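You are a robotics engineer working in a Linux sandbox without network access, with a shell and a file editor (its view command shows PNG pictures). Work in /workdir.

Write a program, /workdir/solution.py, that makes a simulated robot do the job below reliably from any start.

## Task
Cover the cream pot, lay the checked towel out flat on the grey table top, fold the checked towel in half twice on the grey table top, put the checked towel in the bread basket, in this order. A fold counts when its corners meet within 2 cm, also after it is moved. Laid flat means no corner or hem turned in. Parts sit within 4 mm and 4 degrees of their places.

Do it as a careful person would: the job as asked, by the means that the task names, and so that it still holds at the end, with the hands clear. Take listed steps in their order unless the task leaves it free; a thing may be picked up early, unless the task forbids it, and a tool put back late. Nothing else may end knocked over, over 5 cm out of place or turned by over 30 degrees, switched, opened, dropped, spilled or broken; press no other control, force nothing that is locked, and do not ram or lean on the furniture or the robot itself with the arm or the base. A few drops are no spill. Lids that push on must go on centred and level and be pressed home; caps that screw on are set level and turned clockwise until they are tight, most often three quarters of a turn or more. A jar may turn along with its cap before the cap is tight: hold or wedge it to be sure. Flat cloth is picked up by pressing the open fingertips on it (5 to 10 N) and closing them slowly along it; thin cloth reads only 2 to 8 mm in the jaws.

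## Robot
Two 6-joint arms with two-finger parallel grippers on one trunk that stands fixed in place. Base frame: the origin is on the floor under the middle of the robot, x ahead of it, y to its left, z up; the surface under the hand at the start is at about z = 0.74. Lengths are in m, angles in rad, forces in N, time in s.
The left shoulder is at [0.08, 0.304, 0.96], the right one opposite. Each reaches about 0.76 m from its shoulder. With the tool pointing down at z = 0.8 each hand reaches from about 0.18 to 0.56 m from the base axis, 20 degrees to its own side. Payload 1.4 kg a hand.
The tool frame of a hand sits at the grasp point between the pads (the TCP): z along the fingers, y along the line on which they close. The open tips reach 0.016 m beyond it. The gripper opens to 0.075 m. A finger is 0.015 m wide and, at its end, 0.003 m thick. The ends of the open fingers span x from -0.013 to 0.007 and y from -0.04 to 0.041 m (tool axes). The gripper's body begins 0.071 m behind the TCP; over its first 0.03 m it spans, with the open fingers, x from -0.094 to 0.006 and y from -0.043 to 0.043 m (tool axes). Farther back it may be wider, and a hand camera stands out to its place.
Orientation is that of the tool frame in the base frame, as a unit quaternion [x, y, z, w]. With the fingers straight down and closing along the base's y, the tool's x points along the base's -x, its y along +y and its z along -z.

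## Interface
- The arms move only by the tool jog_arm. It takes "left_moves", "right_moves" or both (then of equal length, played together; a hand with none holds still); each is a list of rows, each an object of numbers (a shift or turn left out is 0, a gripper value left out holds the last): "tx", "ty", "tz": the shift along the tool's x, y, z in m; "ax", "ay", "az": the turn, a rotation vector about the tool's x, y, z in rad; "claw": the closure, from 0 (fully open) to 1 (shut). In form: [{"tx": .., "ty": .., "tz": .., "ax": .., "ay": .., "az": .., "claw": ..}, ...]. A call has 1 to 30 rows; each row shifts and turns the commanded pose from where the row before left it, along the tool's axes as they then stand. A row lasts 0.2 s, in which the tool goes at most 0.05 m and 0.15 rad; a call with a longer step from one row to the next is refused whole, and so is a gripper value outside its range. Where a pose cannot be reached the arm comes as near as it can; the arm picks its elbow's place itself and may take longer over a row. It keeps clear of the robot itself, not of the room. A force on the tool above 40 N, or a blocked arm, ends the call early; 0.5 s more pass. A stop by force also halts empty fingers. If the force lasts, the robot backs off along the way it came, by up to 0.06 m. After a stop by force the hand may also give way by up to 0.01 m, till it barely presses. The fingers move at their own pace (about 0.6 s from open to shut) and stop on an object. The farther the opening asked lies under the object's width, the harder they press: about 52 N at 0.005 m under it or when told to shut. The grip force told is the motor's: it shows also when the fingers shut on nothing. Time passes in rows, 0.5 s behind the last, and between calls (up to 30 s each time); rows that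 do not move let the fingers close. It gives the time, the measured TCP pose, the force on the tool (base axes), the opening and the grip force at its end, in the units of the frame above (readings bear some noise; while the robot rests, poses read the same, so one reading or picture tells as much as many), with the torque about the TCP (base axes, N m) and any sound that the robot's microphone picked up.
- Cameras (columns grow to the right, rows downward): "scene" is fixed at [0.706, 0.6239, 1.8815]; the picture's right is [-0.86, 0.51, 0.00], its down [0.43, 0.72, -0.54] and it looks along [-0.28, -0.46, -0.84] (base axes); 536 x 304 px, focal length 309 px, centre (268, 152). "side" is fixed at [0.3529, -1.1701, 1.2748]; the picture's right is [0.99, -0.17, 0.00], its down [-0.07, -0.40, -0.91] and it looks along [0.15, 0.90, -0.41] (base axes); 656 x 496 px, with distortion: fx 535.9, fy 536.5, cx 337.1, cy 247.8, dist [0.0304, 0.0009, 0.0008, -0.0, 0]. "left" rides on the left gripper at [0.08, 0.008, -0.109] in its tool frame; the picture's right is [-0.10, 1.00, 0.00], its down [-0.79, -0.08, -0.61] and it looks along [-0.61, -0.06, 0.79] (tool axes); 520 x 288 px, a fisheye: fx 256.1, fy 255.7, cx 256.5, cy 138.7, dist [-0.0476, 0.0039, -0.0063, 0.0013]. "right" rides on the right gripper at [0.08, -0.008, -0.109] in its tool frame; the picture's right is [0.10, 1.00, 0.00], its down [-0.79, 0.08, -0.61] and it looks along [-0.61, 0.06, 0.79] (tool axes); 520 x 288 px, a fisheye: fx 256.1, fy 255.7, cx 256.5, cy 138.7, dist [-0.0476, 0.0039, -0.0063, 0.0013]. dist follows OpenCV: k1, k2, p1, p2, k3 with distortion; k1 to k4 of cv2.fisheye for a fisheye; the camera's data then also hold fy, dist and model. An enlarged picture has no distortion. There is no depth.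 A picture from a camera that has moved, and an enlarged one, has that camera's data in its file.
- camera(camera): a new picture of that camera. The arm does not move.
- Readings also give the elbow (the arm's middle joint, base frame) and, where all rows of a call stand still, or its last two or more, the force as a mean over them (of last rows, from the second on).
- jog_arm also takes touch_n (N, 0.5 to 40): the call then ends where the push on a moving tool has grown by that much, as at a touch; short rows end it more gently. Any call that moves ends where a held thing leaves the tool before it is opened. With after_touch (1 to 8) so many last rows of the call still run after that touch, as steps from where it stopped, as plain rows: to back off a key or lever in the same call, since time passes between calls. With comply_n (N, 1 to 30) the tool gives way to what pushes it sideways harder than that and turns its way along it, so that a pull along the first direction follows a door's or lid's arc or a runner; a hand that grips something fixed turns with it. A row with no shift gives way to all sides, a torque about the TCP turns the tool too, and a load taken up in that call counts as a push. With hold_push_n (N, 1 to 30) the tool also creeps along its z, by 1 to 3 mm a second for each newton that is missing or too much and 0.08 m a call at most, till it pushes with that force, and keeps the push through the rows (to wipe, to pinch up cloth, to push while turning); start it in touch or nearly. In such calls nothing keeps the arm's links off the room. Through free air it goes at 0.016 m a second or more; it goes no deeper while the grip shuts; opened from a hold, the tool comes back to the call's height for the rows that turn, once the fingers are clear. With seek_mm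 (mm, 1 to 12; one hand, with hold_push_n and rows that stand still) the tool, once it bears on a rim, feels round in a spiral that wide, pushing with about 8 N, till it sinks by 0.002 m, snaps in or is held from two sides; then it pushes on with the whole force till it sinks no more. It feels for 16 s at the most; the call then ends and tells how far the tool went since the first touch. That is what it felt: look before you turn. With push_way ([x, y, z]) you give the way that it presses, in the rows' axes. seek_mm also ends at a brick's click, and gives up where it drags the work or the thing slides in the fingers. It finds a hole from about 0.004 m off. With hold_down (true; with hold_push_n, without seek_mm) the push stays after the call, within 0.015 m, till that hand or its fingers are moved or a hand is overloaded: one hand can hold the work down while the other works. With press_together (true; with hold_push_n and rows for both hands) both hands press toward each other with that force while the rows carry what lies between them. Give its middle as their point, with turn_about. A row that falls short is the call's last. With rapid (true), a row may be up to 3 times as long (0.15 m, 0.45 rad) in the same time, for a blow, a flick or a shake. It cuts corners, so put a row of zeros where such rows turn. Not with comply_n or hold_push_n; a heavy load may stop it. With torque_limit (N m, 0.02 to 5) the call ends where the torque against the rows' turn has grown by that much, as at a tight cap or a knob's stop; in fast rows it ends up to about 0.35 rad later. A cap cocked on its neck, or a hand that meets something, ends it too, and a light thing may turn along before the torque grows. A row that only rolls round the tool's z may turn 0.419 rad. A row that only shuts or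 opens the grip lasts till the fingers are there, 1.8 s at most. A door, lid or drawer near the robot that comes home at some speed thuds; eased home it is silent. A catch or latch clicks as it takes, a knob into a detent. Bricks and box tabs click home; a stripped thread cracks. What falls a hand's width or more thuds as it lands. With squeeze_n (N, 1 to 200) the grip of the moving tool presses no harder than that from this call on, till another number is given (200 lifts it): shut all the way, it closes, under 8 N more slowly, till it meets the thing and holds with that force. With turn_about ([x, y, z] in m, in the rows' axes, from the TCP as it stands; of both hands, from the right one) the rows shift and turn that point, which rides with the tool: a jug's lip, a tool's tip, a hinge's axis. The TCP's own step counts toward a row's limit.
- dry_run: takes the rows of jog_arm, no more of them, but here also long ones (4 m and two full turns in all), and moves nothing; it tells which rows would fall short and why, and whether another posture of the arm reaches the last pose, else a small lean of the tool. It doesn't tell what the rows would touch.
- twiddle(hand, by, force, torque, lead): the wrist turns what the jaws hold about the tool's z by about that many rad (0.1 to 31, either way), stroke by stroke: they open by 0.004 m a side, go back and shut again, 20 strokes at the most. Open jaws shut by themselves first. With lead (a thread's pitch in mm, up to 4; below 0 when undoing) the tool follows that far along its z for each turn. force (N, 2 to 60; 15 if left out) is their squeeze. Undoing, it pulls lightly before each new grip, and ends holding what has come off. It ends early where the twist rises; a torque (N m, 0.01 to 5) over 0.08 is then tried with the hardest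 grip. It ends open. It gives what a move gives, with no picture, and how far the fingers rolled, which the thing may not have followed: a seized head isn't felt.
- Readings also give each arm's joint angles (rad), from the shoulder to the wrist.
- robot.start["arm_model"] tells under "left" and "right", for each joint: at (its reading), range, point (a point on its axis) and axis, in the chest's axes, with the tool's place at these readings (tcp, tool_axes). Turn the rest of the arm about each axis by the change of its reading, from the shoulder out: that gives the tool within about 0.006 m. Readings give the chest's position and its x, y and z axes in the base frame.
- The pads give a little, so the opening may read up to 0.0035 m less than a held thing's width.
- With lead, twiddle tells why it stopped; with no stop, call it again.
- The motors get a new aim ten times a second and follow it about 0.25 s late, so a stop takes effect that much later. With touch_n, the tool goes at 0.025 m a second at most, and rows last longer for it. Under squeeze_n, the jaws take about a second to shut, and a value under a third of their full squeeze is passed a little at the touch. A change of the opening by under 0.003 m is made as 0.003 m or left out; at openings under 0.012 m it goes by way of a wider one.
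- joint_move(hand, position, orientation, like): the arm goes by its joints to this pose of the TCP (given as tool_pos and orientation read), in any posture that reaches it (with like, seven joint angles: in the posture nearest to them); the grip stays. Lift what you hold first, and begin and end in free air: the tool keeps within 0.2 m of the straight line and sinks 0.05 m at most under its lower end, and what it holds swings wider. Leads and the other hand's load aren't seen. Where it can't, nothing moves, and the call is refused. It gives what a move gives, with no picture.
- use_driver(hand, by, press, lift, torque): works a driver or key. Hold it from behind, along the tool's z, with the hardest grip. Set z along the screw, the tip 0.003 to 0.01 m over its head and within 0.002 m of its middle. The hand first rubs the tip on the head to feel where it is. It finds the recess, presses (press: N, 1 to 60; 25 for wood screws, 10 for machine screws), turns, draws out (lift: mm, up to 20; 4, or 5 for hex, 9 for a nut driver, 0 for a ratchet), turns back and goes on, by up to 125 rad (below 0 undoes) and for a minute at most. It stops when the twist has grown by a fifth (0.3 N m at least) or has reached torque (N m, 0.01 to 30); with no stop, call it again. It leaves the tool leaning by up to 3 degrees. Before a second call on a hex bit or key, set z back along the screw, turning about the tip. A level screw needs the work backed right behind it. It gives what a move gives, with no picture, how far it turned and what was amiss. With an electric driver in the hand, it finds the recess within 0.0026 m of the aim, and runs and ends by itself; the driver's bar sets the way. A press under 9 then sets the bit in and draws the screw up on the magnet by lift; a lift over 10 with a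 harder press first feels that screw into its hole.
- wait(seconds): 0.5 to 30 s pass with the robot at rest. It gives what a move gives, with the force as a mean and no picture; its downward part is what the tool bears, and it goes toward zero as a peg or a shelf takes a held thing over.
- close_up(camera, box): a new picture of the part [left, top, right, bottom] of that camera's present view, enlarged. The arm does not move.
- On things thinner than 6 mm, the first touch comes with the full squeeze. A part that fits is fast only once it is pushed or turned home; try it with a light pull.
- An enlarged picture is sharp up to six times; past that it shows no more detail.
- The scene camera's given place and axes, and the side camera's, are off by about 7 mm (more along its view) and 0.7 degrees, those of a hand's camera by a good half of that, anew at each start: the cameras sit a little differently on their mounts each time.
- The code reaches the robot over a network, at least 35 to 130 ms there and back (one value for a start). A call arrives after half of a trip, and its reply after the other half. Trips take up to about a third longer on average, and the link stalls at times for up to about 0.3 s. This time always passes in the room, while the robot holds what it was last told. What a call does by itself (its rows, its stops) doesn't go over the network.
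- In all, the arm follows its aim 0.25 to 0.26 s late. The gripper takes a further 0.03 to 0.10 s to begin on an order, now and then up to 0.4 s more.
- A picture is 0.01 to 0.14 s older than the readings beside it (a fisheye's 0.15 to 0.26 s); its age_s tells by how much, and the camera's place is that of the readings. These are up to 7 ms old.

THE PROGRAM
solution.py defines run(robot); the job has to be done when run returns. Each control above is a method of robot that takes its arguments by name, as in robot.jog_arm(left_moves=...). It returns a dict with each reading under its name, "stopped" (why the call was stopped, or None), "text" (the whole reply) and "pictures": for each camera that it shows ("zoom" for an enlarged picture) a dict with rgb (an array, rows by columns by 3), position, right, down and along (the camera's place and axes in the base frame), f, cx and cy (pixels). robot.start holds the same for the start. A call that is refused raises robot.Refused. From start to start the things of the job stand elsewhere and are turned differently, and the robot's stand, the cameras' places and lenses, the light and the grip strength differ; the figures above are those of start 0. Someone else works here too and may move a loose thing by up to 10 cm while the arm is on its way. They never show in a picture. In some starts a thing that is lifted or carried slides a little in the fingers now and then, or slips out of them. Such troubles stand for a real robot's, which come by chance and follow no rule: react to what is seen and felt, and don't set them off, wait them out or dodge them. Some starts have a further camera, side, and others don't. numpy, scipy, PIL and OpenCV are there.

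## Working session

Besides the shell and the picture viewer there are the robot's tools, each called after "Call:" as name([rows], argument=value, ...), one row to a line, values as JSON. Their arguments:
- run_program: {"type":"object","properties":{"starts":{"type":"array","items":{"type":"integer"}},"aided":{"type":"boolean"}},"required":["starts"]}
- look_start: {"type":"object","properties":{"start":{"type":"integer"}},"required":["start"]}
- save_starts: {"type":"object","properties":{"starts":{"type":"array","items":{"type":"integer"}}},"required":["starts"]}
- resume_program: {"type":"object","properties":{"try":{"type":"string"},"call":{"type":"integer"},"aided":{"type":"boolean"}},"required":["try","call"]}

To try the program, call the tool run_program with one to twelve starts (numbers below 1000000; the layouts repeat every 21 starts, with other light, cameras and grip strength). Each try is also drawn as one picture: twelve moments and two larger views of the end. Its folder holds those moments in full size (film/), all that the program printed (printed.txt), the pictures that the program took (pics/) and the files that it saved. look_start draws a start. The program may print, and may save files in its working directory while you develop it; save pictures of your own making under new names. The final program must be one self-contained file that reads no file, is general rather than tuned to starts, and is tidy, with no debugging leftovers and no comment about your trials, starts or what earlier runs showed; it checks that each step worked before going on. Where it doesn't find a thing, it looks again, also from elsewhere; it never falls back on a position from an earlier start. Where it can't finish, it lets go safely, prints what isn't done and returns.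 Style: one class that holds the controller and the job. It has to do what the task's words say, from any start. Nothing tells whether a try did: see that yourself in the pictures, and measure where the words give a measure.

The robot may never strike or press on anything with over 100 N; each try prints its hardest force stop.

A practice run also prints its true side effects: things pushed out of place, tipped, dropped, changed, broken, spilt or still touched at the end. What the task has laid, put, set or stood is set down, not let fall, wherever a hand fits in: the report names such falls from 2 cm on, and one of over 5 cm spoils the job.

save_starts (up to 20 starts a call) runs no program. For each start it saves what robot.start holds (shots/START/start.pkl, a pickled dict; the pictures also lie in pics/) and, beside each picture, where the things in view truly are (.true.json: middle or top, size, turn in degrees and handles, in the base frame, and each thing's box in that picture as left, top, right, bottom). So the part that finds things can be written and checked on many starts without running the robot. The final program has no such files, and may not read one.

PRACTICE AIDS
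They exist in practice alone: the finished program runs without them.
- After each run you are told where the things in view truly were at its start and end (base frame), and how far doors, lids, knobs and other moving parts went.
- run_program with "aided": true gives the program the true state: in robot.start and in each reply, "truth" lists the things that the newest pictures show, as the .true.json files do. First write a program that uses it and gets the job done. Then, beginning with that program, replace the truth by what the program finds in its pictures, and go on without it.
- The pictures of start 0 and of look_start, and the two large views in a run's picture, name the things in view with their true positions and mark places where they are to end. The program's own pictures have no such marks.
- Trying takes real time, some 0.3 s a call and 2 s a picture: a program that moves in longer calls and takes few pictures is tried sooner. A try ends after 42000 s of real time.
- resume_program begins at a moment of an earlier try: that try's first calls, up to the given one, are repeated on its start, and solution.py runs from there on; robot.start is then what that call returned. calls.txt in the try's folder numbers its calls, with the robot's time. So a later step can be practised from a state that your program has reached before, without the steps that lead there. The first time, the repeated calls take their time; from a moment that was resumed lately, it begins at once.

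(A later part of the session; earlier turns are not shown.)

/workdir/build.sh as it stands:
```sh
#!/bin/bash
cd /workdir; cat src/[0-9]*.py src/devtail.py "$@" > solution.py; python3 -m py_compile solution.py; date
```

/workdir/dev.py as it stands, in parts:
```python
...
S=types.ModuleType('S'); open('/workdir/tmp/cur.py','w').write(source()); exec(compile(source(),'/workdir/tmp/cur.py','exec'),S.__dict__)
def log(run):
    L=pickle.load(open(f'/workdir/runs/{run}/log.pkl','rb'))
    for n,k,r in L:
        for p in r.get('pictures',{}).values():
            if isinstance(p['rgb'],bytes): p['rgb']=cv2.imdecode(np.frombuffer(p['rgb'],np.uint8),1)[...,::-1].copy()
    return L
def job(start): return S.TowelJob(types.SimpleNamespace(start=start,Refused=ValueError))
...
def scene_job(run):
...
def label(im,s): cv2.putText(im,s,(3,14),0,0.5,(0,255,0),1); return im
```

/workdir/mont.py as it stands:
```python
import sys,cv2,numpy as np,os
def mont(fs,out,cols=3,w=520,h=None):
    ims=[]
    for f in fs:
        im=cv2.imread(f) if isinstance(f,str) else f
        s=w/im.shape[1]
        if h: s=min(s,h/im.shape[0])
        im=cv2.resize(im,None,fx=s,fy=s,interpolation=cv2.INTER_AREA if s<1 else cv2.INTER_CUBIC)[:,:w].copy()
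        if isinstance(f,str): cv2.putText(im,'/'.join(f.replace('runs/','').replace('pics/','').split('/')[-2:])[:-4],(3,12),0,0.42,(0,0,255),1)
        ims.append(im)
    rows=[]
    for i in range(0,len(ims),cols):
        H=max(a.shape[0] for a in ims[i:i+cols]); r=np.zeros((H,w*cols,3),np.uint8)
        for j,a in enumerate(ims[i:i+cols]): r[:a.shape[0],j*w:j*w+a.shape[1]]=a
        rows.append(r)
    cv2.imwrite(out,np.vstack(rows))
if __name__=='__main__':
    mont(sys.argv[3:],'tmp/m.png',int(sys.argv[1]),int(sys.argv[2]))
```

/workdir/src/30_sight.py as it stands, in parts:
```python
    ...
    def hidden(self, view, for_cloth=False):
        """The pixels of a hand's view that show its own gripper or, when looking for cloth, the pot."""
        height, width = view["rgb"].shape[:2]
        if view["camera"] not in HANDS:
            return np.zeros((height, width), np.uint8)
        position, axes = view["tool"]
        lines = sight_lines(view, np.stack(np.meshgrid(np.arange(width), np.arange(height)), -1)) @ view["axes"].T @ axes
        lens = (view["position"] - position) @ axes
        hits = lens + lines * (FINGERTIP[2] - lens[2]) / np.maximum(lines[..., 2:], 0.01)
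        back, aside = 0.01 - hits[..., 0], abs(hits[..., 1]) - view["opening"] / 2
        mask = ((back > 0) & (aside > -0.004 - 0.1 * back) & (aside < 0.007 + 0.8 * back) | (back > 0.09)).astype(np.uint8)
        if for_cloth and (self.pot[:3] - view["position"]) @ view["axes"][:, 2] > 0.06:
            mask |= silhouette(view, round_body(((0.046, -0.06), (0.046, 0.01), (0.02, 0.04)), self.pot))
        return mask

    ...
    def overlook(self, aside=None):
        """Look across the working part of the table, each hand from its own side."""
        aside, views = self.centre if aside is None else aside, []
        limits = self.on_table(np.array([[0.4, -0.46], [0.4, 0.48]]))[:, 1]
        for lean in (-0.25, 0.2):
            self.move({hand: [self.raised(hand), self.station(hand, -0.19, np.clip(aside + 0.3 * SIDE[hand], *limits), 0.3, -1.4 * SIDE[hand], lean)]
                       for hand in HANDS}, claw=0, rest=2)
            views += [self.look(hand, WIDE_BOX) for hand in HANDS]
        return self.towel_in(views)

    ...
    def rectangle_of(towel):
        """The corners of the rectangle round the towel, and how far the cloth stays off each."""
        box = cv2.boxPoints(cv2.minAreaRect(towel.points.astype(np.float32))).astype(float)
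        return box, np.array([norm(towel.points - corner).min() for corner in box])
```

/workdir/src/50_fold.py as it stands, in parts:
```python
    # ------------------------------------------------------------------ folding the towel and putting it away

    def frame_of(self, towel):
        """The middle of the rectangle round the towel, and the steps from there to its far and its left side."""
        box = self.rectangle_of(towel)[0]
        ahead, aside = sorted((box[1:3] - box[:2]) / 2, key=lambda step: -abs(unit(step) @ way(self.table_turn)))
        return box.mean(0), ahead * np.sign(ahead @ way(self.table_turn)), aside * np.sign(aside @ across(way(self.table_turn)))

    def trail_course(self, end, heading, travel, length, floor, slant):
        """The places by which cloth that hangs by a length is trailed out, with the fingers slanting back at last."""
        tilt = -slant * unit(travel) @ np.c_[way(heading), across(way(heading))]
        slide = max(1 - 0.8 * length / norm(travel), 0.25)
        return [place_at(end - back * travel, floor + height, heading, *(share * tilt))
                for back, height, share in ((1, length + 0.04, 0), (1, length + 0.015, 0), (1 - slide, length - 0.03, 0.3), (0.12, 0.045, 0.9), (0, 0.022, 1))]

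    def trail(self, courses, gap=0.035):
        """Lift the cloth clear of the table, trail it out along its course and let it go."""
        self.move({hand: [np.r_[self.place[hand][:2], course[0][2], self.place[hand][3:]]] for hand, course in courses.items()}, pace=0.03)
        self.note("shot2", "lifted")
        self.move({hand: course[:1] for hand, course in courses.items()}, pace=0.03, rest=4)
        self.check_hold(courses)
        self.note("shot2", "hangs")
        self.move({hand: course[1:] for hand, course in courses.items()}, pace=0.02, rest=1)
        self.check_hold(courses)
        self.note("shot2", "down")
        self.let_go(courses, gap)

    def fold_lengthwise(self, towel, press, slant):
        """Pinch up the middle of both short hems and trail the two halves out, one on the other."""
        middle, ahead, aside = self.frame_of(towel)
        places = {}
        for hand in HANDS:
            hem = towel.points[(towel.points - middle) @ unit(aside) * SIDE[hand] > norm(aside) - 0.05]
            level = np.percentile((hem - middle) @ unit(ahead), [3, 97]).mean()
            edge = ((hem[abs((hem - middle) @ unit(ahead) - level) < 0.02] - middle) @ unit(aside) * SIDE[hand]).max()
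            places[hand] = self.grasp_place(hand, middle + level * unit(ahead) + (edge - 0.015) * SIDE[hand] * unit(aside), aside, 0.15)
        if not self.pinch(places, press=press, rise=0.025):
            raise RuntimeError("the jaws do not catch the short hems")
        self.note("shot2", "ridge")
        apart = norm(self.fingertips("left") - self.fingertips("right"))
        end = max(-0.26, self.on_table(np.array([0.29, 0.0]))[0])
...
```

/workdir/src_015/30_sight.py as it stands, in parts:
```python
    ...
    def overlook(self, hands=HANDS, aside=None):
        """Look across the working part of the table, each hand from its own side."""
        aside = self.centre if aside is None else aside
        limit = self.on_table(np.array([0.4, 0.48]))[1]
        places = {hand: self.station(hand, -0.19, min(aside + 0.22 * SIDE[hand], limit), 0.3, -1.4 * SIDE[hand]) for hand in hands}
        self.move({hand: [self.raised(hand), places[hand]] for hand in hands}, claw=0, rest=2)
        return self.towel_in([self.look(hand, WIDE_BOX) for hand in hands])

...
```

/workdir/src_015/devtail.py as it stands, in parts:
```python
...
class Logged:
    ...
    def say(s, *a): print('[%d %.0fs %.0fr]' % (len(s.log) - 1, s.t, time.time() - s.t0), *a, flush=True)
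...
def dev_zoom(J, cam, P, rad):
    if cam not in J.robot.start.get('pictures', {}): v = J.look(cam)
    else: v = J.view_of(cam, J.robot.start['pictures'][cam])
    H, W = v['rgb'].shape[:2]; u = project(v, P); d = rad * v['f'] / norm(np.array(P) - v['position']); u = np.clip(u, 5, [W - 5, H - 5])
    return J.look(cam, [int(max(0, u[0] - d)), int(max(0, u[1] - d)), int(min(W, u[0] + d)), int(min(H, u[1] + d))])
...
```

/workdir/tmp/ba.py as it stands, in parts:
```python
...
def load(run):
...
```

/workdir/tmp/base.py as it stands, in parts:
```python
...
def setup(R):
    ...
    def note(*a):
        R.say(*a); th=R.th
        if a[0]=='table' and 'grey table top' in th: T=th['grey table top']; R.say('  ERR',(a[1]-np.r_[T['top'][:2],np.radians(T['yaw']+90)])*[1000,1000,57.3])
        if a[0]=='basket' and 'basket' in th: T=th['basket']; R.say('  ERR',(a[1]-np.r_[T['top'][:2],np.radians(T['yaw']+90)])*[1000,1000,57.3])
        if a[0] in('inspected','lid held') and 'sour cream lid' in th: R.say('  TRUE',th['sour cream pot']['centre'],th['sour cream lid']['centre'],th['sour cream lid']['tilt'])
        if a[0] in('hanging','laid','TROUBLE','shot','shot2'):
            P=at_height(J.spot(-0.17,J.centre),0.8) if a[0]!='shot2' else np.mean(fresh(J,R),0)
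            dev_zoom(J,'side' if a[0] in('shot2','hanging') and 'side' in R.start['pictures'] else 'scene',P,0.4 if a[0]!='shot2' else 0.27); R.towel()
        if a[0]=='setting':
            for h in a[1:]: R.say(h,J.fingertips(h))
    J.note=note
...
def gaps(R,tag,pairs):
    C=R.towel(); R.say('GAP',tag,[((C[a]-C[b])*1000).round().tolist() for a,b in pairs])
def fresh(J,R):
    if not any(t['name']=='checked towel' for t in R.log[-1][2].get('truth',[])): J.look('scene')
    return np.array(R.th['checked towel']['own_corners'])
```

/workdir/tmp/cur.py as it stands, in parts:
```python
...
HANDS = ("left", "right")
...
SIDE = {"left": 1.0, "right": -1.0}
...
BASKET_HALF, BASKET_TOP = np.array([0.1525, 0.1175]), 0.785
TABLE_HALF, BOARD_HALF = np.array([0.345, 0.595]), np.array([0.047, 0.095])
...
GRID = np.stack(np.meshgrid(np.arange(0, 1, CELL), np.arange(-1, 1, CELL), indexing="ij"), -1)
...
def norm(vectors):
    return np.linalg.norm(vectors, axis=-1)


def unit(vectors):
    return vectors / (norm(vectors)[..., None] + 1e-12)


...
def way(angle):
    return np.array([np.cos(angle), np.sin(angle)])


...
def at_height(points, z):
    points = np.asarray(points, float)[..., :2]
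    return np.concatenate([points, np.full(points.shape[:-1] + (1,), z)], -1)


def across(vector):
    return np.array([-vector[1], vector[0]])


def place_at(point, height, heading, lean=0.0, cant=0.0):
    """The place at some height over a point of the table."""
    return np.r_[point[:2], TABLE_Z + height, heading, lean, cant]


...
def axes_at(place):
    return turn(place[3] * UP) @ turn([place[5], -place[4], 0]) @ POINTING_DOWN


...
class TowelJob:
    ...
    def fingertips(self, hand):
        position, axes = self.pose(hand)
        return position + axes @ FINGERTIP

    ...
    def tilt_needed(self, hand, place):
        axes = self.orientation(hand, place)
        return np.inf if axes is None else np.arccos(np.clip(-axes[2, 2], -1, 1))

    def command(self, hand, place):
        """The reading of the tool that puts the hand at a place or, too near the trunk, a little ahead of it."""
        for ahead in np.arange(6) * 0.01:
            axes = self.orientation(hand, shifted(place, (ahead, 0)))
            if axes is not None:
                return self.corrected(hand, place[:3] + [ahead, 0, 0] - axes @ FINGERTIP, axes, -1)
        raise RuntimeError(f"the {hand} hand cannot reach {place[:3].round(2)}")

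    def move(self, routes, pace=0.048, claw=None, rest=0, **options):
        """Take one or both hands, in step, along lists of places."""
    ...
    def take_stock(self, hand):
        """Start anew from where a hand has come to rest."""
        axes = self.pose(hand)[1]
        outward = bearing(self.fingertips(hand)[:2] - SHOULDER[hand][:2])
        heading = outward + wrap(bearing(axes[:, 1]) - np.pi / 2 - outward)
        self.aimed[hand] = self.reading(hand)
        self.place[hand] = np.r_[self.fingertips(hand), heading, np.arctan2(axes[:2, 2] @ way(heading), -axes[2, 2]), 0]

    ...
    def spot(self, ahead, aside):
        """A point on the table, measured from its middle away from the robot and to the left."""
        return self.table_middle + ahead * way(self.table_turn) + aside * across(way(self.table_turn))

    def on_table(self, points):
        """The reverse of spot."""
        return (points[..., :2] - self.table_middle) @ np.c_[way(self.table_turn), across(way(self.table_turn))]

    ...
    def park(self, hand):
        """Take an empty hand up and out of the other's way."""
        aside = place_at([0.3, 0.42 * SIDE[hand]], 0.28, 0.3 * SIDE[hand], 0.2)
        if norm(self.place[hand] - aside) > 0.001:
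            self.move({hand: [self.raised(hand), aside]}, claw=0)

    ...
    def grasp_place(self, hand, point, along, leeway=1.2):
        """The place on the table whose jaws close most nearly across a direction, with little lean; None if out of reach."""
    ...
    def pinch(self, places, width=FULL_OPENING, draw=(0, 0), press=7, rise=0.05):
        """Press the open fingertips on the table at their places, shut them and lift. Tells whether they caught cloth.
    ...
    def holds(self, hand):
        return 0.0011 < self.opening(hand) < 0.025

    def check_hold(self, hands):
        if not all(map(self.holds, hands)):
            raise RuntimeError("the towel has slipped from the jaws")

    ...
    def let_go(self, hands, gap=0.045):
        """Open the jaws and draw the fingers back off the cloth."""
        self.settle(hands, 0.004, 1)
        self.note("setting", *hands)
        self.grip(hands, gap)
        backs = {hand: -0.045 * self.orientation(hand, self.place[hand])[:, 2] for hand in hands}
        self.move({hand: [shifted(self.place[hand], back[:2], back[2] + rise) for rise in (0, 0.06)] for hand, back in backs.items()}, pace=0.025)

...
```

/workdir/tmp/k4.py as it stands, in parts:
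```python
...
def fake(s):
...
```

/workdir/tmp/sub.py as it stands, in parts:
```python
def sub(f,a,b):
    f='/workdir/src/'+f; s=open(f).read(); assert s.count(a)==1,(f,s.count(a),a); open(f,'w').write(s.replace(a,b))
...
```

View /workdir/tmp/m.png

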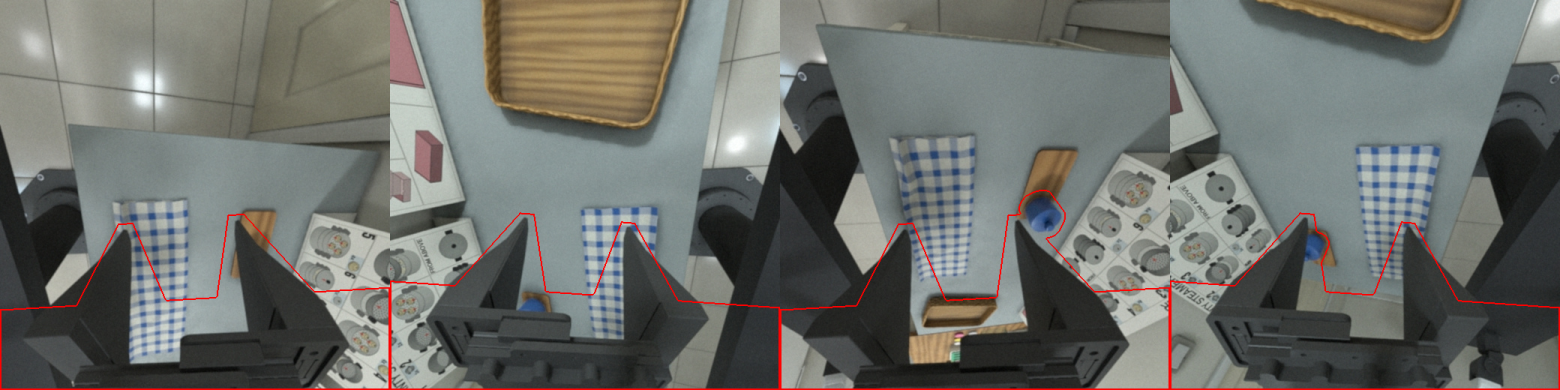

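```bash
cd /workdir && cp -r src src_016 && cat tmp/sub.py && python3 - <<'E'
import sys; sys.path.insert(0,'tmp')
from sub import *
sub('src/30_sight.py','(aside < 0.007 + 0.8 * back)','(aside < 0.009 + 1.25 * back)')
sub('src/30_sight.py','for lean in (-0.25, 0.2):','for lean in (-0.05, 0.33):')
sub('src/30_sight.py','aside + 0.3 * SIDE[hand]','aside + 0.22 * SIDE[hand]')
open('src/50_fold.py','w').write('''
    # ------------------------------------------------------------------ folding the towel and putting it away

    def frame_of(self, towel):
        """The middle of the rectangle round the towel, and the steps from there to its far and its left side."""
        box = self.rectangle_of(towel)[0]
        ahead, aside = sorted((box[1:3] - box[:2]) / 2, key=lambda step: -abs(unit(step) @ way(self.table_turn)))
        return box.mean(0), ahead * np.sign(ahead @ way(self.table_turn)), aside * np.sign(aside @ across(way(self.table_turn)))

    @staticmethod
    def reach_of(towel, point, direction):
        """How far the cloth goes on from a point in a direction."""
        offsets = towel.points - point
        return (offsets[abs(offsets @ across(direction)) < 0.02] @ direction).max()

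    @staticmethod
    def course(origin, direction, heading, steps):
        """Places along a line, from rows of the distance, the height and the fingers' backward slant."""
        back = -direction @ np.c_[way(heading), across(way(heading))]
        return [place_at(origin + distance * direction, height, heading, *(slant * back)) for distance, height, slant in steps]

    def trail(self, courses, gap=0.035):
        """Lift the cloth clear of the table, trail it out along its course and let it go."""
        self.move({hand: [np.r_[self.place[hand][:2], course[0][2], self.place[hand][3:]]] for hand, course in courses.items()}, pace=0.03)
        self.note("shot2", "lifted")
        self.move({hand: course[:1] for hand, course in courses.items()}, pace=0.03, rest=4)
        self.check_hold(courses)
        self.note("shot2", "hangs")
        self.move({hand: course[1:] for hand, course in courses.items()}, pace=0.02, rest=1)
        self.check_hold(courses)
        self.note("shot2", "down")
        self.let_go(courses, gap)

    def fold_lengthwise(self, towel):
        """Pinch up the middle of both short hems and trail the two halves out, one on the other."""
        middle, ahead, aside = self.frame_of(towel)
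        places = {}
        for hand in HANDS:
            outward = SIDE[hand] * unit(aside)
            hem = towel.points[(towel.points - middle) @ outward > norm(aside) - 0.05]
            level = middle + np.percentile((hem - middle) @ unit(ahead), [3, 97]).mean() * unit(ahead)
            places[hand] = self.grasp_place(hand, level + (self.reach_of(towel, level, outward) - 0.015) * outward, aside, 0.15)
        if not self.pinch(places, rise=0.025):
            raise RuntimeError("the jaws do not catch the short hems")
        self.note("shot2", "ridge")
        apart = norm(self.fingertips("left") - self.fingertips("right"))
        travel = min(0.23, -0.03 - self.on_table(np.array([0.29, 0.0]))[0])
        centre = np.clip(self.on_table(np.array([0.4, 0.0]))[1], self.basket_edge + 0.29, 0.33)
        steps = ((0, 0.172, 0), (0, 0.147, 0), (travel - 0.125, 0.102, 0.18), (travel - 0.028, 0.045, 0.54), (travel, 0.022, 0.6))
        self.trail({hand: self.course(self.spot(-0.03, centre + apart / 2 * SIDE[hand]), -way(self.table_turn),
                                      self.table_turn + np.pi / 2 * np.sign(self.place[hand][3] - self.table_turn), steps) for hand in HANDS})
        return centre

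    def fold_across(self, towel):
        """Pinch up the middle of the strip and draw both its ends up over the table's left edge, which keeps them from turning under."""
        middle, ahead, _ = self.frame_of(towel)
        middle = middle + unit(ahead) * (self.reach_of(towel, middle, unit(ahead)) - self.reach_of(towel, middle, -unit(ahead))) / 2
        self.park("right")
        if not self.pinch({"left": self.grasp_place("left", middle, ahead, 0.15)}, rise=0.03):
            raise RuntimeError("the jaws do not catch the strip")
        self.note("shot2", "ridge")
        lane = max(-0.19, self.on_table(np.array([0.33, 0.0]))[0])
        travel = max(0.3, TABLE_HALF[1] - self.on_table(np.array([0.4, 0.08]))[1])
        steps = ((-0.06, 0.25, 0), (-0.06, 0.1, 0), (0.02, 0.08, 0.2), (0.14, 0.04, 0.5), (travel, 0.022, 0.6))
        self.trail({"left": self.course(self.spot(lane, TABLE_HALF[1]), -across(way(self.table_turn)), self.table_turn, steps)})
        return TABLE_HALF[1] - travel + 0.08

    def put_in_basket(self, towel):
        """Take the folded towel by its crease and draw it over the basket's far rim onto its floor."""
        middle, ahead, aside = self.frame_of(towel)
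        inward = unit(aside)
        crease = middle - inward * self.reach_of(towel, middle, -inward)
        self.park("left")
        place = self.grasp_place("right", crease + 0.005 * inward, ahead, 0.15)
        if place is not None:
            place[5] = 0.06
        if not self.pinch({"right": place}, 0.06, draw=0.03 * inward):
            raise RuntimeError("the jaws do not catch the folded towel")
        self.note("shot2", "ridge")
        along = way(self.basket[2])
        steps = ((-0.04, 0.26, 0), (-0.04, 0.217, 0), (0.03, 0.205, 0.1), (0.1, 0.17, 0.3), (0.145, 0.105, 0.4), (0.17, 0.07, 0.4), (0.235, 0.03, 0.4))
        self.trail({"right": self.course(self.basket[:2] + BASKET_HALF[0] * along, -along, self.basket[2] - np.pi / 2, steps)}, 0.03)
        self.park("right")
''')
E
cat > tmp/state.py <<'E'
"""state.py RUN_START... -> tmp/st.py with the job's state for resumes (keyed by layout)"""
import sys; sys.path.insert(0,'.')
from dev import *
import base64,zlib
out={}
for run in sys.argv[1:]:
    J,V,L=scene_job(run); st=dict(L[0][2]); st['pictures']={c:{**p,'rgb':p['rgb'].shape} for c,p in st['pictures'].items()}; st.pop('truth',None); st.pop('text',None)
    f=f'runs/{run}/job.pkl'
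    keys='joint_error base_error mount table_middle table_turn pot lid basket basket_edge board_edge centre'.split()
    d=pickle.load(open(f,'rb')) if os.path.exists(f) else {k:getattr(J,k) for k in keys}
    if not os.path.exists(f):
        import re; txt=open(f'runs/{run}/out.txt').read(); num=lambda k:np.array(re.findall(r'r\] '+k+r' \[([^\]]*)\]',txt)[-1].split(),float)
        t=num('table'); d.update(table_middle=t[:2],table_turn=t[2],basket=num('basket'))
    out[int(run.split('start')[1])%21]=(st,d)
open('tmp/st.py','w').write('import base64,zlib\nSTATES=pickle.loads(zlib.decompress(base64.b64decode(%r)))\n'%base64.b64encode(zlib.compress(pickle.dumps(out))))
E
cat >> tmp/base.py <<'E'
KEYS='joint_error base_error mount table_middle table_turn pot lid basket basket_edge board_edge centre'.split()
def keep(J): pickle.dump({k:getattr(J,k) for k in KEYS},open('job.pkl','wb'))
def restore(R):
    now=R.wait(seconds=0.5); R.camera(camera='scene'); b=np.array(R.th['basket']['top'][:2])
    s=min(STATES,key=lambda s:norm(STATES[s][1]['basket'][:2]-b)); st,d=STATES[s]
    R.start={**st,'pictures':{c:{**p,'rgb':np.zeros(p['rgb'],np.uint8)} for c,p in st['pictures'].items()}}
    J=setup(R); J.__dict__.update(d); J.state=now; keep(J); pickle.dump(R.start,open('start.pkl','wb'))
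    for h in HANDS: J.take_stock(h)
    R.say('restored',s); return J,s
E
cat > tmp/b1.py <<'E'
def experiment(R):
    J,s=restore(R); ALL=((0,3),(1,2),(0,1),(2,3))
    towel=J.overlook(aside=J.on_table(fresh(J,R).mean(0))[1]); J.note('shot'); gaps(R,1,ALL[:2])
    aside=J.fold_across(towel); towel=J.overlook(aside); J.note('shot2'); gaps(R,2,ALL)
    J.put_in_basket(towel); dev_zoom(J,'scene',at_height(J.basket,0.75),0.22); gaps(R,3,ALL)
E
OMP_NUM_THREADS=1 python3 tmp/state.py 016_start43 015_start7; cat tmp/k4.py
```

```text
def sub(f,a,b):
    f='/workdir/src/'+f; s=open(f).read(); assert s.count(a)==1,(f,s.count(a),a); open(f,'w').write(s.replace(a,b))
def method(f,name,new):
    """replace a method (with decorators) by new text"""
    import re
    f='/workdir/src/'+f; s=open(f).read()
    m=re.search(r'(    @staticmethod\n)?    def '+name+r'\(.*?\n(?=    def |    @|    # ---|\Z)',s,re.S); assert m,name
    open(f,'w').write(s[:m.start()]+(new.strip('\n')+'\n\n' if new.strip() else '')+s[m.end():])
"""kinematic walk-through of the stations with a fake robot"""
import sys,traceback; sys.path.insert(0,'.')
from dev import *
L=log('014_start2'); N=types.SimpleNamespace
def fake(s):
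    J=job(L[0][2]); th=truth(s); T=th['grey table top']; B=th['basket']; J.table_middle=np.array(T['top'][:2]); J.table_turn=np.radians(T['yaw']+90)
    J.basket=np.r_[B['top'][:2],np.radians(B['yaw']+90)]; a=J.basket[2]-J.table_turn; J.basket_edge=J.on_table(J.basket)[1]+abs(np.sin(a))*0.15+np.cos(a)*0.1175; J.centre=np.clip(J.on_table(np.array([.4,0]))[1],0.26,0.345); J.board_edge=.003; J.pot=np.r_[J.spot(.05,.305),.803,0,0]; J.lid=J.pot.copy()
    J.jumps=[]
    def follow(paths,claw=None,**k):
        for h,p in paths.items():
            for a,b in zip([J.aimed[h]]+p[:-1],p):
                j=S.norm(S.turn_between(a[1],b[1])); 
                if j>0.45 and len(p)>2: J.jumps.append((traceback.extract_stack()[-3].name,h,round(j,2),b[0].round(2).tolist()))
            J.aimed[h]=p[-1]
        if k.get('rapid'): J.rap=[(np.diff([q[0] for q in p],axis=0)*1000).round().tolist() for p in paths.values()]
    J.follow=follow; J.settle=lambda *a,**k:None; J.holds=lambda h:True; J.note=lambda *a:None; J.look=lambda *a:None; J.fingertips=lambda h:J.place[h][:3].copy()
    return J
if __name__=='__main__':
  for s in map(int,sys.argv[1:]) if sys.argv[1:] else (0,1,2,4,6,12,13,14,15):
    J=fake(s); C=lambda x,y,a:N(tip=J.spot(x,y),inward=S.way(a),likeness=1)
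    def rectangle(x0,x1,y0,y1):
        T_=J.on_table(S.GRID); m=(T_[...,0]>x0)&(T_[...,0]<x1)&(T_[...,1]>y0)&(T_[...,1]<y1)
        return N(mask=m,points=S.GRID[m],weave=m*1j,corners=[C(x1,y1,-2.36),C(x1,y0,2.36),C(x0,y1,-.78),C(x0,y0,.78)])
    c=J.centre; flat=rectangle(-.338,-.008,c-.235,c+.235); bad=[]
    def t(name,seen,f):
        J.towel_in=lambda v:seen() if callable(seen) else seen; J.place={h:S.place_at([0.3,.3*S.SIDE[h]],.28,0) for h in S.HANDS}; J.aimed={h:J.command(h,J.place[h]) for h in S.HANDS}
        try: return f()
        except (RuntimeError,ValueError) as e:
            fr=[q.name for q in traceback.extract_tb(e.__traceback__)][2:]; bad.append(f'{name}/{"/".join(q for q in fr if q not in("move","<listcomp>","command"))}: {str(e)[4:].replace(" hand cannot reach","")}')
    heap=rectangle(-.24,-.06,.35,.53); t('look',flat,lambda:J.overlook()); t('look2',flat,lambda:J.overlook(c-.35))
    J.same_corner=lambda t,c:c
    for A in S.HANDS:
        def tail(l):
            y=J.on_table(J.place[A])[1]; return rectangle(-.19,-.15,*sorted((y,y-S.SIDE[A]*l)))
        t('heap'+A,lambda:tail(.3),lambda:(J.take_corner(S.OTHER[A],(J.draw_out(A,S.HEAP_HANG),J.set_down(A))[0])))
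        J.backward={h:0 for h in S.HANDS}
        t('rope'+A,lambda:tail(.44),lambda:(J.take_corner(S.OTHER[A],J.draw_out(A,S.CORNER_HANG)),J.stretch()))
    t('heap',heap,lambda:J.take_heap('left',heap))
    near=rectangle(max(-.338,.19-J.table_middle[0]),-.008,c-.235,c+.235)
    for far in (0,1): t(f'spread{far}',near,lambda:(J.take_hem(N(corners=dict(zip(S.HANDS,near.corners[2-2*far:])))),J.stretch(),J.spread(.445,far,False)))
    for bw in (0,1):
      for ap in (.38,.445,.53):
        for away,fl in ((1,1),(1,0),(0,0)):
          J.backward={h:bw for h in S.HANDS}; t(f'lay bw{bw} {ap} {away}{fl}',near,lambda:J.spread(ap,away,fl))
    cc=min(c,.56-.265)
    for sg in (1,-1):
        H=S.OTHER['left' if sg>0 else 'right']; A=S.OTHER[H]
        cs={A:C(-.04,cc+sg*.287,-sg*1.57-sg*.17),H:C(-.31,cc-sg*.097,sg*.17*-1+sg*.0)}
        if not all(J.can_take(h,cs[h]) for h in S.HANDS): bad.append(f'M hem {sg} {[J.can_take(h,cs[h]) for h in S.HANDS]}')
        else: t(f'M{sg}',near,lambda:(J.take_hem(N(corners=cs)),J.stretch()))
    print(s,J.table_middle,round(J.basket_edge,2),*bad,sep='\n    ',flush=True); print('    jumps',sorted(set(map(str,J.jumps)))[:8])
  print(J.rap)Traceback (most recent call last):
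  File "<stdin>", line 3, in <module>
  File "/workdir/tmp/sub.py", line 2, in sub
    f='/workdir/src/'+f; s=open(f).read(); assert s.count(a)==1,(f,s.count(a),a); open(f,'w').write(s.replace(a,b))
                           ~~~~^^^
FileNotFoundError: [Errno 2] No such file or directory: '/workdir/src/src/30_sight.py'
```

```bash
cd /workdir && python3 - <<'E'
import sys; sys.path.insert(0,'tmp')
from sub import *
sub('30_sight.py','(aside < 0.007 + 0.8 * back)','(aside < 0.009 + 1.25 * back)')
sub('30_sight.py','for lean in (-0.25, 0.2):','for lean in (-0.05, 0.33):')
sub('30_sight.py','aside + 0.3 * SIDE[hand]','aside + 0.22 * SIDE[hand]')
open('src/50_fold.py','w').write('''
    # ------------------------------------------------------------------ folding the towel and putting it away

    def frame_of(self, towel):
        """The middle of the rectangle round the towel, and the steps from there to its far and its left side."""
        box = self.rectangle_of(towel)[0]
        ahead, aside = sorted((box[1:3] - box[:2]) / 2, key=lambda step: -abs(unit(step) @ way(self.table_turn)))
        return box.mean(0), ahead * np.sign(ahead @ way(self.table_turn)), aside * np.sign(aside @ across(way(self.table_turn)))

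    @staticmethod
    def reach_of(towel, point, direction):
        """How far the cloth goes on from a point in a direction."""
        offsets = towel.points - point
        return (offsets[abs(offsets @ across(direction)) < 0.02] @ direction).max()

    @staticmethod
    def course(origin, direction, heading, steps):
        """Places along a line, from rows of the distance, the height and the fingers' backward slant."""
        back = -direction @ np.c_[way(heading), across(way(heading))]
        return [place_at(origin + distance * direction, height, heading, *(slant * back)) for distance, height, slant in steps]

    def trail(self, courses, gap=0.035):
        """Lift the cloth clear of the table, trail it out along its course and let it go."""
        self.move({hand: [np.r_[self.place[hand][:2], course[0][2], self.place[hand][3:]]] for hand, course in courses.items()}, pace=0.03)
        self.note("shot2", "lifted")
        self.move({hand: course[:1] for hand, course in courses.items()}, pace=0.03, rest=4)
        self.check_hold(courses)
        self.note("shot2", "hangs")
        self.move({hand: course[1:] for hand, course in courses.items()}, pace=0.02, rest=1)
        self.check_hold(courses)
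        self.note("shot2", "down")
        self.let_go(courses, gap)

    def fold_lengthwise(self, towel):
        """Pinch up the middle of both short hems and trail the two halves out, one on the other."""
        middle, ahead, aside = self.frame_of(towel)
        places = {}
        for hand in HANDS:
            outward = SIDE[hand] * unit(aside)
            hem = towel.points[(towel.points - middle) @ outward > norm(aside) - 0.05]
            level = middle + np.percentile((hem - middle) @ unit(ahead), [3, 97]).mean() * unit(ahead)
            places[hand] = self.grasp_place(hand, level + (self.reach_of(towel, level, outward) - 0.015) * outward, aside, 0.15)
        if not self.pinch(places, rise=0.025):
            raise RuntimeError("the jaws do not catch the short hems")
        self.note("shot2", "ridge")
        apart = norm(self.fingertips("left") - self.fingertips("right"))
        travel = min(0.23, -0.03 - self.on_table(np.array([0.29, 0.0]))[0])
        centre = np.clip(self.on_table(np.array([0.4, 0.0]))[1], self.basket_edge + 0.29, 0.33)
        steps = ((0, 0.172, 0), (0, 0.147, 0), (travel - 0.125, 0.102, 0.18), (travel - 0.028, 0.045, 0.54), (travel, 0.022, 0.6))
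        self.trail({hand: self.course(self.spot(-0.03, centre + apart / 2 * SIDE[hand]), -way(self.table_turn),
                                      self.table_turn + np.pi / 2 * np.sign(self.place[hand][3] - self.table_turn), steps) for hand in HANDS})
        return centre

    def fold_across(self, towel):
        """Pinch up the middle of the strip and draw both its ends up over the table's left edge, which keeps them from turning under."""
        middle, ahead, _ = self.frame_of(towel)
        middle = middle + unit(ahead) * (self.reach_of(towel, middle, unit(ahead)) - self.reach_of(towel, middle, -unit(ahead))) / 2
        self.park("right")
        if not self.pinch({"left": self.grasp_place("left", middle, ahead, 0.15)}, rise=0.03):
            raise RuntimeError("the jaws do not catch the strip")
        self.note("shot2", "ridge")
        lane = max(-0.19, self.on_table(np.array([0.33, 0.0]))[0])
        travel = max(0.3, TABLE_HALF[1] - self.on_table(np.array([0.4, 0.08]))[1])
        steps = ((-0.06, 0.25, 0), (-0.06, 0.1, 0), (0.02, 0.08, 0.2), (0.14, 0.04, 0.5), (travel, 0.022, 0.6))
        self.trail({"left": self.course(self.spot(lane, TABLE_HALF[1]), -across(way(self.table_turn)), self.table_turn, steps)})
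        return TABLE_HALF[1] - travel + 0.08

    def put_in_basket(self, towel):
        """Take the folded towel by its crease and draw it over the basket's far rim onto its floor."""
        middle, ahead, aside = self.frame_of(towel)
        inward = unit(aside)
        crease = middle - inward * self.reach_of(towel, middle, -inward)
        self.park("left")
        place = self.grasp_place("right", crease + 0.005 * inward, ahead, 0.15)
        if place is not None:
            place[5] = 0.06
        if not self.pinch({"right": place}, 0.06, draw=0.03 * inward):
            raise RuntimeError("the jaws do not catch the folded towel")
        self.note("shot2", "ridge")
        along = way(self.basket[2])
        steps = ((-0.04, 0.26, 0), (-0.04, 0.217, 0), (0.03, 0.205, 0.1), (0.1, 0.17, 0.3), (0.145, 0.105, 0.4), (0.17, 0.07, 0.4), (0.235, 0.03, 0.4))
        self.trail({"right": self.course(self.basket[:2] + BASKET_HALF[0] * along, -along, self.basket[2] - np.pi / 2, steps)}, 0.03)
        self.park("right")
''')
E
cat > tmp/k5.py <<'E'
import sys,traceback; sys.path.insert(0,'.'); sys.path.insert(0,'tmp')
from k4 import *
for s in [s for s in range(21) if s!=3]:
    J=fake(s); bad=[]; tilt={}
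    def rectangle(x0,x1,y0,y1):
        T_=J.on_table(S.GRID); m=(T_[...,0]>x0)&(T_[...,0]<x1)&(T_[...,1]>y0)&(T_[...,1]<y1); return N(mask=m,points=S.GRID[m])
    tr=J.trail
    def trail(cs,gap=.035):
        tilt[len(tilt)]=[[round(J.tilt_needed(h,p),1) for p in c] for h,c in cs.items()]; J.last=cs; tr(cs,gap)
    J.trail=trail
    def t(name,f):
        J.place={h:S.place_at([0.3,.3*S.SIDE[h]],.28,0) for h in S.HANDS}; J.aimed={h:J.command(h,J.place[h]) for h in S.HANDS}
        try: return f()
        except (RuntimeError,ValueError) as e:
            fr=[q.name for q in traceback.extract_tb(e.__traceback__)][2:]; bad.append(f'{name}/{"/".join(fr)}: {e}')
    c=J.centre; J.towel_in=lambda v:None; t('look',J.overlook)
    cc=t('f1',lambda:J.fold_lengthwise(rectangle(-.338,-.008,c-.235,c+.235))); x=J.on_table(J.last['left'][-1])[0]
    a=t('f2',lambda:J.fold_across(rectangle(x-.03,x+.135,cc-.235,cc+.235))); x,y=J.on_table(J.last['left'][-1]); t('look',lambda:J.overlook(a))
    t('b',lambda:J.put_in_basket(rectangle(x-.083,x+.083,y-.03,y+.205)))
    print(s,J.basket.round(2),bad,np.array(tilt.get(2,[[]])[0]),sorted(set(map(str,J.jumps)))[:3])
p=S.place_at([0.4,0],0,0,0,.06); print('fingers point',S.axes_at(p)[:,2],'y axis',S.axes_at(p)[:,1])
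E
OMP_NUM_THREADS=1 python3 tmp/k5.py
```

```text
0 [ 0.34 -0.36 -0.16] [] [0.3 0.2 0.1 0.3 0.4 0.4 0.4] ["('overlook', 'left', np.float64(1.02), [0.32, 0.45, 1.04])"]
1 [ 0.45 -0.52 -0.24] [] [0.8 0.7 0.5 0.3 0.4 0.4 0.4] []
2 [ 0.48 -0.5  -0.1 ] [] [0.9 0.8 0.5 0.3 0.4 0.4 0.4] []
4 [ 0.4  -0.69  0.3 ] [] [0.9 0.8 0.6 0.5 0.5 0.4 0.4] []
5 [ 0.44 -0.52  0.02] [] [0.8 0.7 0.4 0.3 0.4 0.4 0.4] []
6 [ 0.44 -0.4   0.38] [] [0.6 0.5 0.3 0.3 0.4 0.4 0.4] []
7 [ 0.45 -0.52  0.07] [] [0.8 0.7 0.5 0.3 0.4 0.4 0.4] []
8 [ 0.4  -0.69 -0.1 ] [] [1.  0.9 0.7 0.5 0.4 0.4 0.4] []
9 [ 0.41 -0.42 -0.05] [] [0.5 0.5 0.2 0.3 0.4 0.4 0.4] []
10 [ 0.44 -0.45  0.4 ] [] [0.6 0.6 0.3 0.3 0.4 0.4 0.4] []
11 [ 0.44 -0.56  0.23] [] [0.8 0.7 0.5 0.3 0.4 0.4 0.4] []
12 [ 0.37 -0.44  0.14] [] [0.4 0.3 0.1 0.3 0.4 0.4 0.4] []
13 [ 0.39 -0.45 -0.1 ] [] [0.5 0.4 0.2 0.3 0.4 0.4 0.4] []
14 [ 0.41 -0.32 -0.03] [] [0.5 0.4 0.1 0.3 0.4 0.4 0.4] []
15 [ 0.3 -0.4  0. ] [] [0.2 0.1 0.1 0.3 0.4 0.4 0.2] []
16 [ 0.44 -0.32 -0.35] [] [0.5 0.4 0.1 0.3 0.4 0.4 0.4] []
17 [ 0.44 -0.59 -0.23] [] [0.9 0.8 0.6 0.3 0.4 0.4 0.4] []
18 [ 0.34 -0.51 -0.16] [] [0.5 0.4 0.1 0.3 0.4 0.4 0.4] []
19 [ 0.38 -0.51  0.02] [] [0.6 0.5 0.2 0.3 0.4 0.4 0.4] []
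20 [ 0.41 -0.45  0.05] [] [0.6 0.5 0.2 0.3 0.4 0.4 0.4] []
fingers point [ 0.      0.06   -0.9982] y axis [0.     0.9982 0.06  ]
```

```bash
cd /workdir && ./build.sh tmp/st.py tmp/base.py tmp/b1.py && sed -n 146,149p runs/015_start7/calls.txt | cut -c1-120
```

```text
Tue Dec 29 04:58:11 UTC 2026
146 228.8 s close_up
147 229.2 s close_up
148 232.6 s jog_arm
149 235.9 s jog_arm
```

Call:
resume_program(try="015_start7", call=147, aided=true)

```text
start 7: the program ran to its end; ended at 305 s after 51 calls; force stops 0; side effects: none; picture: runs/017_start7/film.png
truly, at the start (base frame, m): sour cream lid middle [0.681, 0.192, 0.767], turned -133.0 degrees; checked towel middle [0.442, 0.176, 0.763], its own corners [[0.347, 0.139, 0.741], [0.395, 0.268, 0.741], [0.433, 0.195, 0.793], [0.418, 0.067, 0.768]], 21% lying open; grey table top top [0.585, -0.225, 0.74], turned -90.0 degrees; basket top [0.45, -0.525, 0.745], turned -87.0 degrees; sour cream pot middle [0.635, 0.08, 0.775], turned -90.0 degrees
truly, at the end (base frame, m): sour cream lid middle [0.636, 0.081, 0.814], turned -144.0 degrees; checked towel middle [0.525, -0.511, 0.767], its own corners [[0.505, -0.453, 0.778], [0.642, -0.547, 0.741], [0.592, -0.621, 0.747], [0.507, -0.611, 0.746]], 27% lying open; grey table top top [0.585, -0.225, 0.74], turned -90.0 degrees; basket top [0.45, -0.525, 0.745], turned -87.0 degrees; bread basket middle [0.45, -0.525, 0.762], turned -87.0 degrees
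```

```bash
cd /workdir; sed -E 's/np.float64//g' runs/017_start7/out.txt | cut -c1-200; python3 - <<'E'
import sys; sys.path.insert(0,'.')
from dev import *
L=log('017_start7'); ims=[]
for i,(n,k,r) in enumerate(L):
    if n=='close_up' and k['camera'] not in S.HANDS: ims.append(label(r['pictures']['zoom']['rgb'][...,::-1].copy(),str(i)))
mont(ims,'tmp/m.png',4,390)
E
```

```text
[2 230s 3r] restored 1
[8 234s 16r] shot
[9 234s 17r]  towel [[0.456, -0.231, 0.742], [0.447, 0.239, 0.741], [0.451, 0.238, 0.743], [0.454, -0.233, 0.746]] 0.51 0.755
[9 234s 17r]  towel [[0.456, -0.231, 0.742], [0.447, 0.239, 0.741], [0.451, 0.238, 0.743], [0.454, -0.233, 0.746]] 0.51 0.755
[9 234s 17r] GAP 1 [[2.0, 2.0, -4.0], [-4.0, 1.0, -2.0]]
[15 247s 64r] pinched {'left': 0.0031}
[15 247s 64r] shot2 ridge
[16 247s 66r]  towel [[0.446, -0.198, 0.742], [0.442, 0.201, 0.741], [0.446, 0.199, 0.742], [0.445, -0.199, 0.746]] 0.41 0.812
[17 250s 84r] shot2 lifted
[18 250s 85r]  towel [[0.46, -0.071, 0.828], [0.411, -0.046, 0.741], [0.444, -0.023, 0.753], [0.454, -0.074, 0.827]] 0.06 1.021
[19 254s 121r] shot2 hangs
[20 254s 122r]  towel [[0.444, 0.396, 0.828], [0.384, 0.416, 0.75], [0.433, 0.451, 0.762], [0.439, 0.394, 0.828]] 0.07 1.037
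[21 261s 178r] shot2 down
[22 261s 180r]  towel [[0.471, 0.211, 0.741], [0.421, 0.302, 0.741], [0.466, 0.291, 0.741], [0.465, 0.214, 0.741]] 0.27 0.808
[23 262s 193r] setting left
[23 262s 193r] left [0.386 0.069 0.761]
[31 270s 227r] shot2
[32 270s 230r]  towel [[0.471, 0.211, 0.741], [0.421, 0.302, 0.741], [0.466, 0.29, 0.741], [0.465, 0.213, 0.741]] 0.3 0.764
[32 270s 230r]  towel [[0.471, 0.211, 0.741], [0.421, 0.302, 0.741], [0.466, 0.29, 0.741], [0.465, 0.213, 0.741]] 0.3 0.764
[32 270s 230r] GAP 2 [[6.0, -2.0, 0.0], [-45.0, 12.0, 0.0], [50.0, -91.0, 0.0], [1.0, 77.0, 0.0]]
[39 284s 286r] pinched {'right': 0.0018}
[39 284s 286r] shot2 ridge
[40 284s 287r]  towel [[0.474, 0.189, 0.741], [0.433, 0.284, 0.741], [0.476, 0.269, 0.741], [0.468, 0.191, 0.741]] 0.29 0.781
[41 286s 304r] shot2 lifted
[42 286s 305r]  towel [[0.432, 0.047, 0.75], [0.479, 0.128, 0.741], [0.499, 0.022, 0.755], [0.475, -0.024, 0.821]] 0.13 1.018
[43 292s 351r] shot2 hangs
[44 292s 353r]  towel [[0.568, -0.4, 0.825], [0.703, -0.488, 0.741], [0.615, -0.636, 0.76], [0.595, -0.579, 0.816]] 0.17 1.016
[45 298s 396r] shot2 down
[46 298s 398r]  towel [[0.505, -0.453, 0.78], [0.642, -0.547, 0.741], [0.593, -0.621, 0.748], [0.508, -0.611, 0.746]] 0.27 0.818
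[47 299s 404r] setting right
[47 299s 404r] right [ 0.364 -0.496  0.77 ]
[51 304s 423r]  towel [[0.505, -0.453, 0.778], [0.642, -0.547, 0.741], [0.592, -0.621, 0.747], [0.507, -0.611, 0.746]] 0.27 0.818
[51 304s 423r] GAP 3 [[-2.0, 158.0, 32.0], [50.0, 74.0, -6.0], [-137.0, 94.0, 37.0], [85.0, -10.0, 1.0]]
[51 304s 423r] end
```

View /workdir/tmp/m.png

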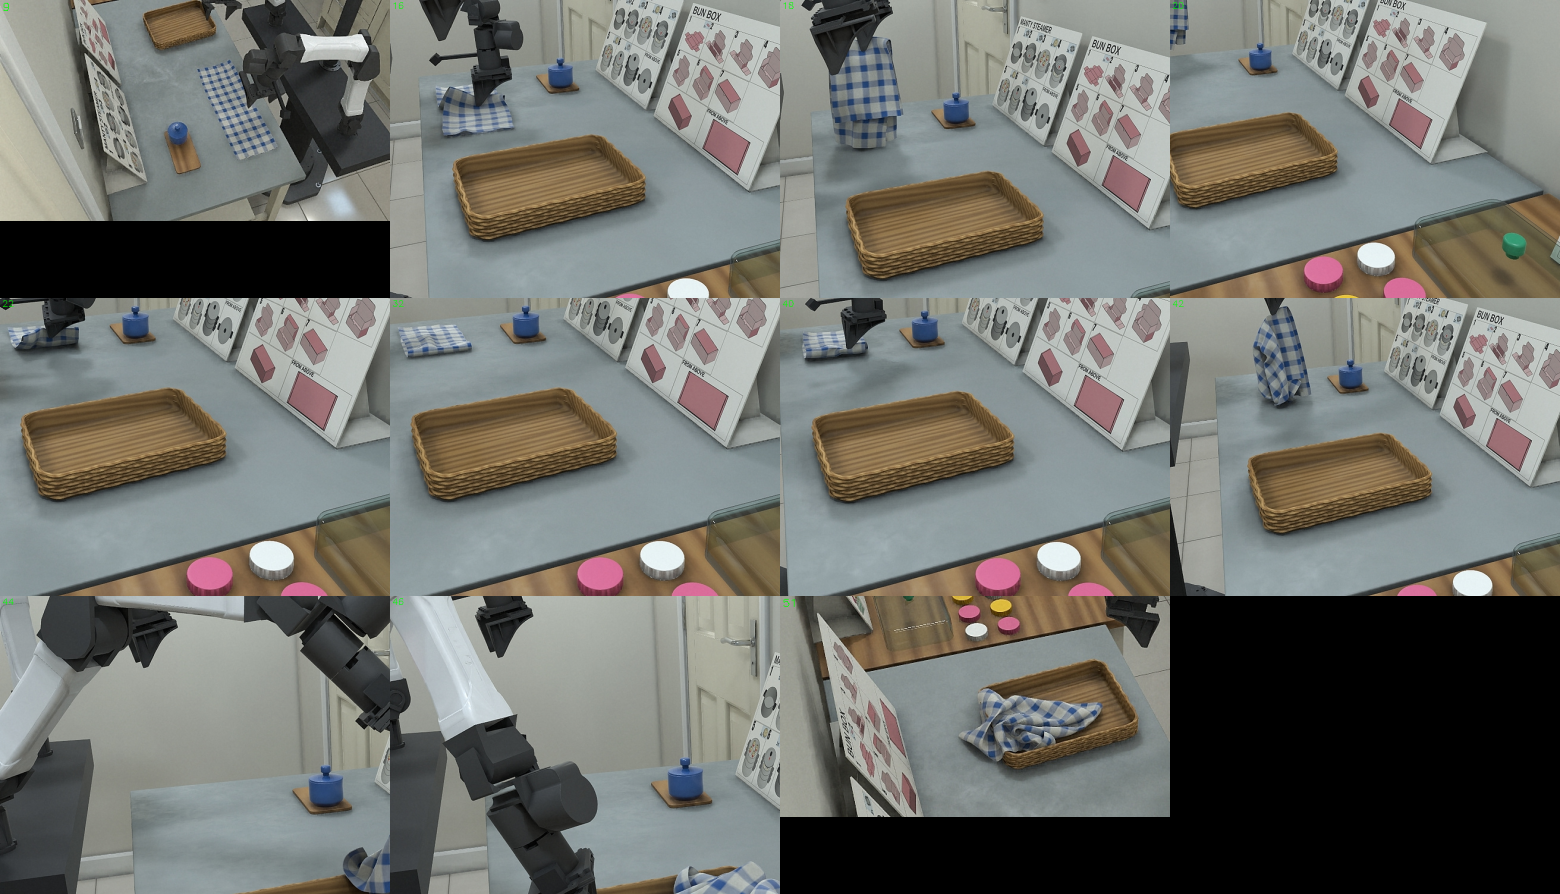

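```bash
cd /workdir && python3 - <<'E'
s=open('tmp/base.py').read()
s=s.replace("b=np.array(R.th['basket']['top'][:2])\n    s=min(STATES,key=lambda s:norm(STATES[s][1]['basket'][:2]-b)); st,d=STATES[s]",
"t0=R.start['time_s']\n    s=min(STATES,key=lambda s:min(abs(t-t0)+norm(np.array(p)-R.start['left_tool_pos']) for t,p in STATES[s][2])); st,d,_=STATES[s]")
s=s.replace("""            P=at_height(J.spot(-0.17,J.centre),0.8) if a[0]!='shot2' else np.mean(fresh(J,R),0)
            dev_zoom(J,'side' if a[0] in('shot2','hanging') and 'side' in R.start['pictures'] else 'scene',P,0.4 if a[0]!='shot2' else 0.27); R.towel()""",
"""            P=at_height(J.spot(-0.17,J.centre),0.8)
            if a[0]=='shot2':
                H=[J.fingertips(h) for h in HANDS if J.holds(h)]; P=np.mean(H,0) if H else np.mean(fresh(J,R),0); P[2]=(P[2]+.74)/2
            dev_zoom(J,'side' if a[0] in('shot2','hanging') and 'side' in R.start['pictures'] and not(a[0]=='shot2' and P[1]<-.3 and R.start['pictures']['side']['position'][1]<0) else 'scene',P,0.4 if a[0]!='shot2' else 0.25); R.towel()""")
open('tmp/base.py','w').write(s)
s=open('tmp/state.py').read()
s=s.replace("out[int(run.split('start')[1])%21]=(st,d)","out[run]=(st,d,[(r['time_s'],list(r['left_tool_pos'])) for n,k,r in L if 'left_tool_pos' in r])")
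open('tmp/state.py','w').write(s)
E
cat > tmp/y.py <<'E'
"""y.py RUN_START COLS [from [to]]: all fixed-camera zooms"""
import sys; sys.path.insert(0,'.')
from dev import *
ims=[]; cols=int(sys.argv[2]); lo,hi=(list(map(int,sys.argv[3:]))+[0,9999][len(sys.argv)-3:])
for run in sys.argv[1].split(','):
  for i,(n,k,r) in enumerate(log(run)):
    if n=='close_up' and k['camera'] not in S.HANDS and lo<=i<=hi: ims.append(label(r['pictures']['zoom']['rgb'][...,::-1].copy(),str(i)))
mont(ims,'tmp/m.png',cols,1560//cols)
E
OMP_NUM_THREADS=1 python3 tmp/state.py 016_start43 015_start7; ./build.sh tmp/st.py tmp/base.py tmp/b1.py
```

```text
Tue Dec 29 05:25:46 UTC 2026
```

Call:
resume_program(try="015_start7", call=147, aided=true)

```text
start 7: the program ran to its end; ended at 305 s after 51 calls; force stops 0; side effects: none; picture: runs/018_start7/film.png
truly, at the start (base frame, m): sour cream lid middle [0.681, 0.192, 0.767], turned -133.0 degrees; checked towel middle [0.442, 0.176, 0.763], its own corners [[0.347, 0.139, 0.741], [0.395, 0.268, 0.741], [0.433, 0.195, 0.793], [0.418, 0.067, 0.768]], 21% lying open; grey table top top [0.585, -0.225, 0.74], turned -90.0 degrees; basket top [0.45, -0.525, 0.745], turned -87.0 degrees; sour cream pot middle [0.635, 0.08, 0.775], turned -90.0 degrees
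truly, at the end (base frame, m): sour cream lid middle [0.636, 0.081, 0.814], turned -144.0 degrees; checked towel middle [0.496, -0.477, 0.762], its own corners [[0.546, -0.323, 0.741], [0.619, -0.404, 0.741], [0.558, -0.557, 0.746], [0.575, -0.513, 0.746]], 28% lying open; grey table top top [0.585, -0.225, 0.74], turned -90.0 degrees; basket top [0.45, -0.525, 0.745], turned -87.0 degrees; bread basket middle [0.45, -0.525, 0.762], turned -87.0 degrees
```

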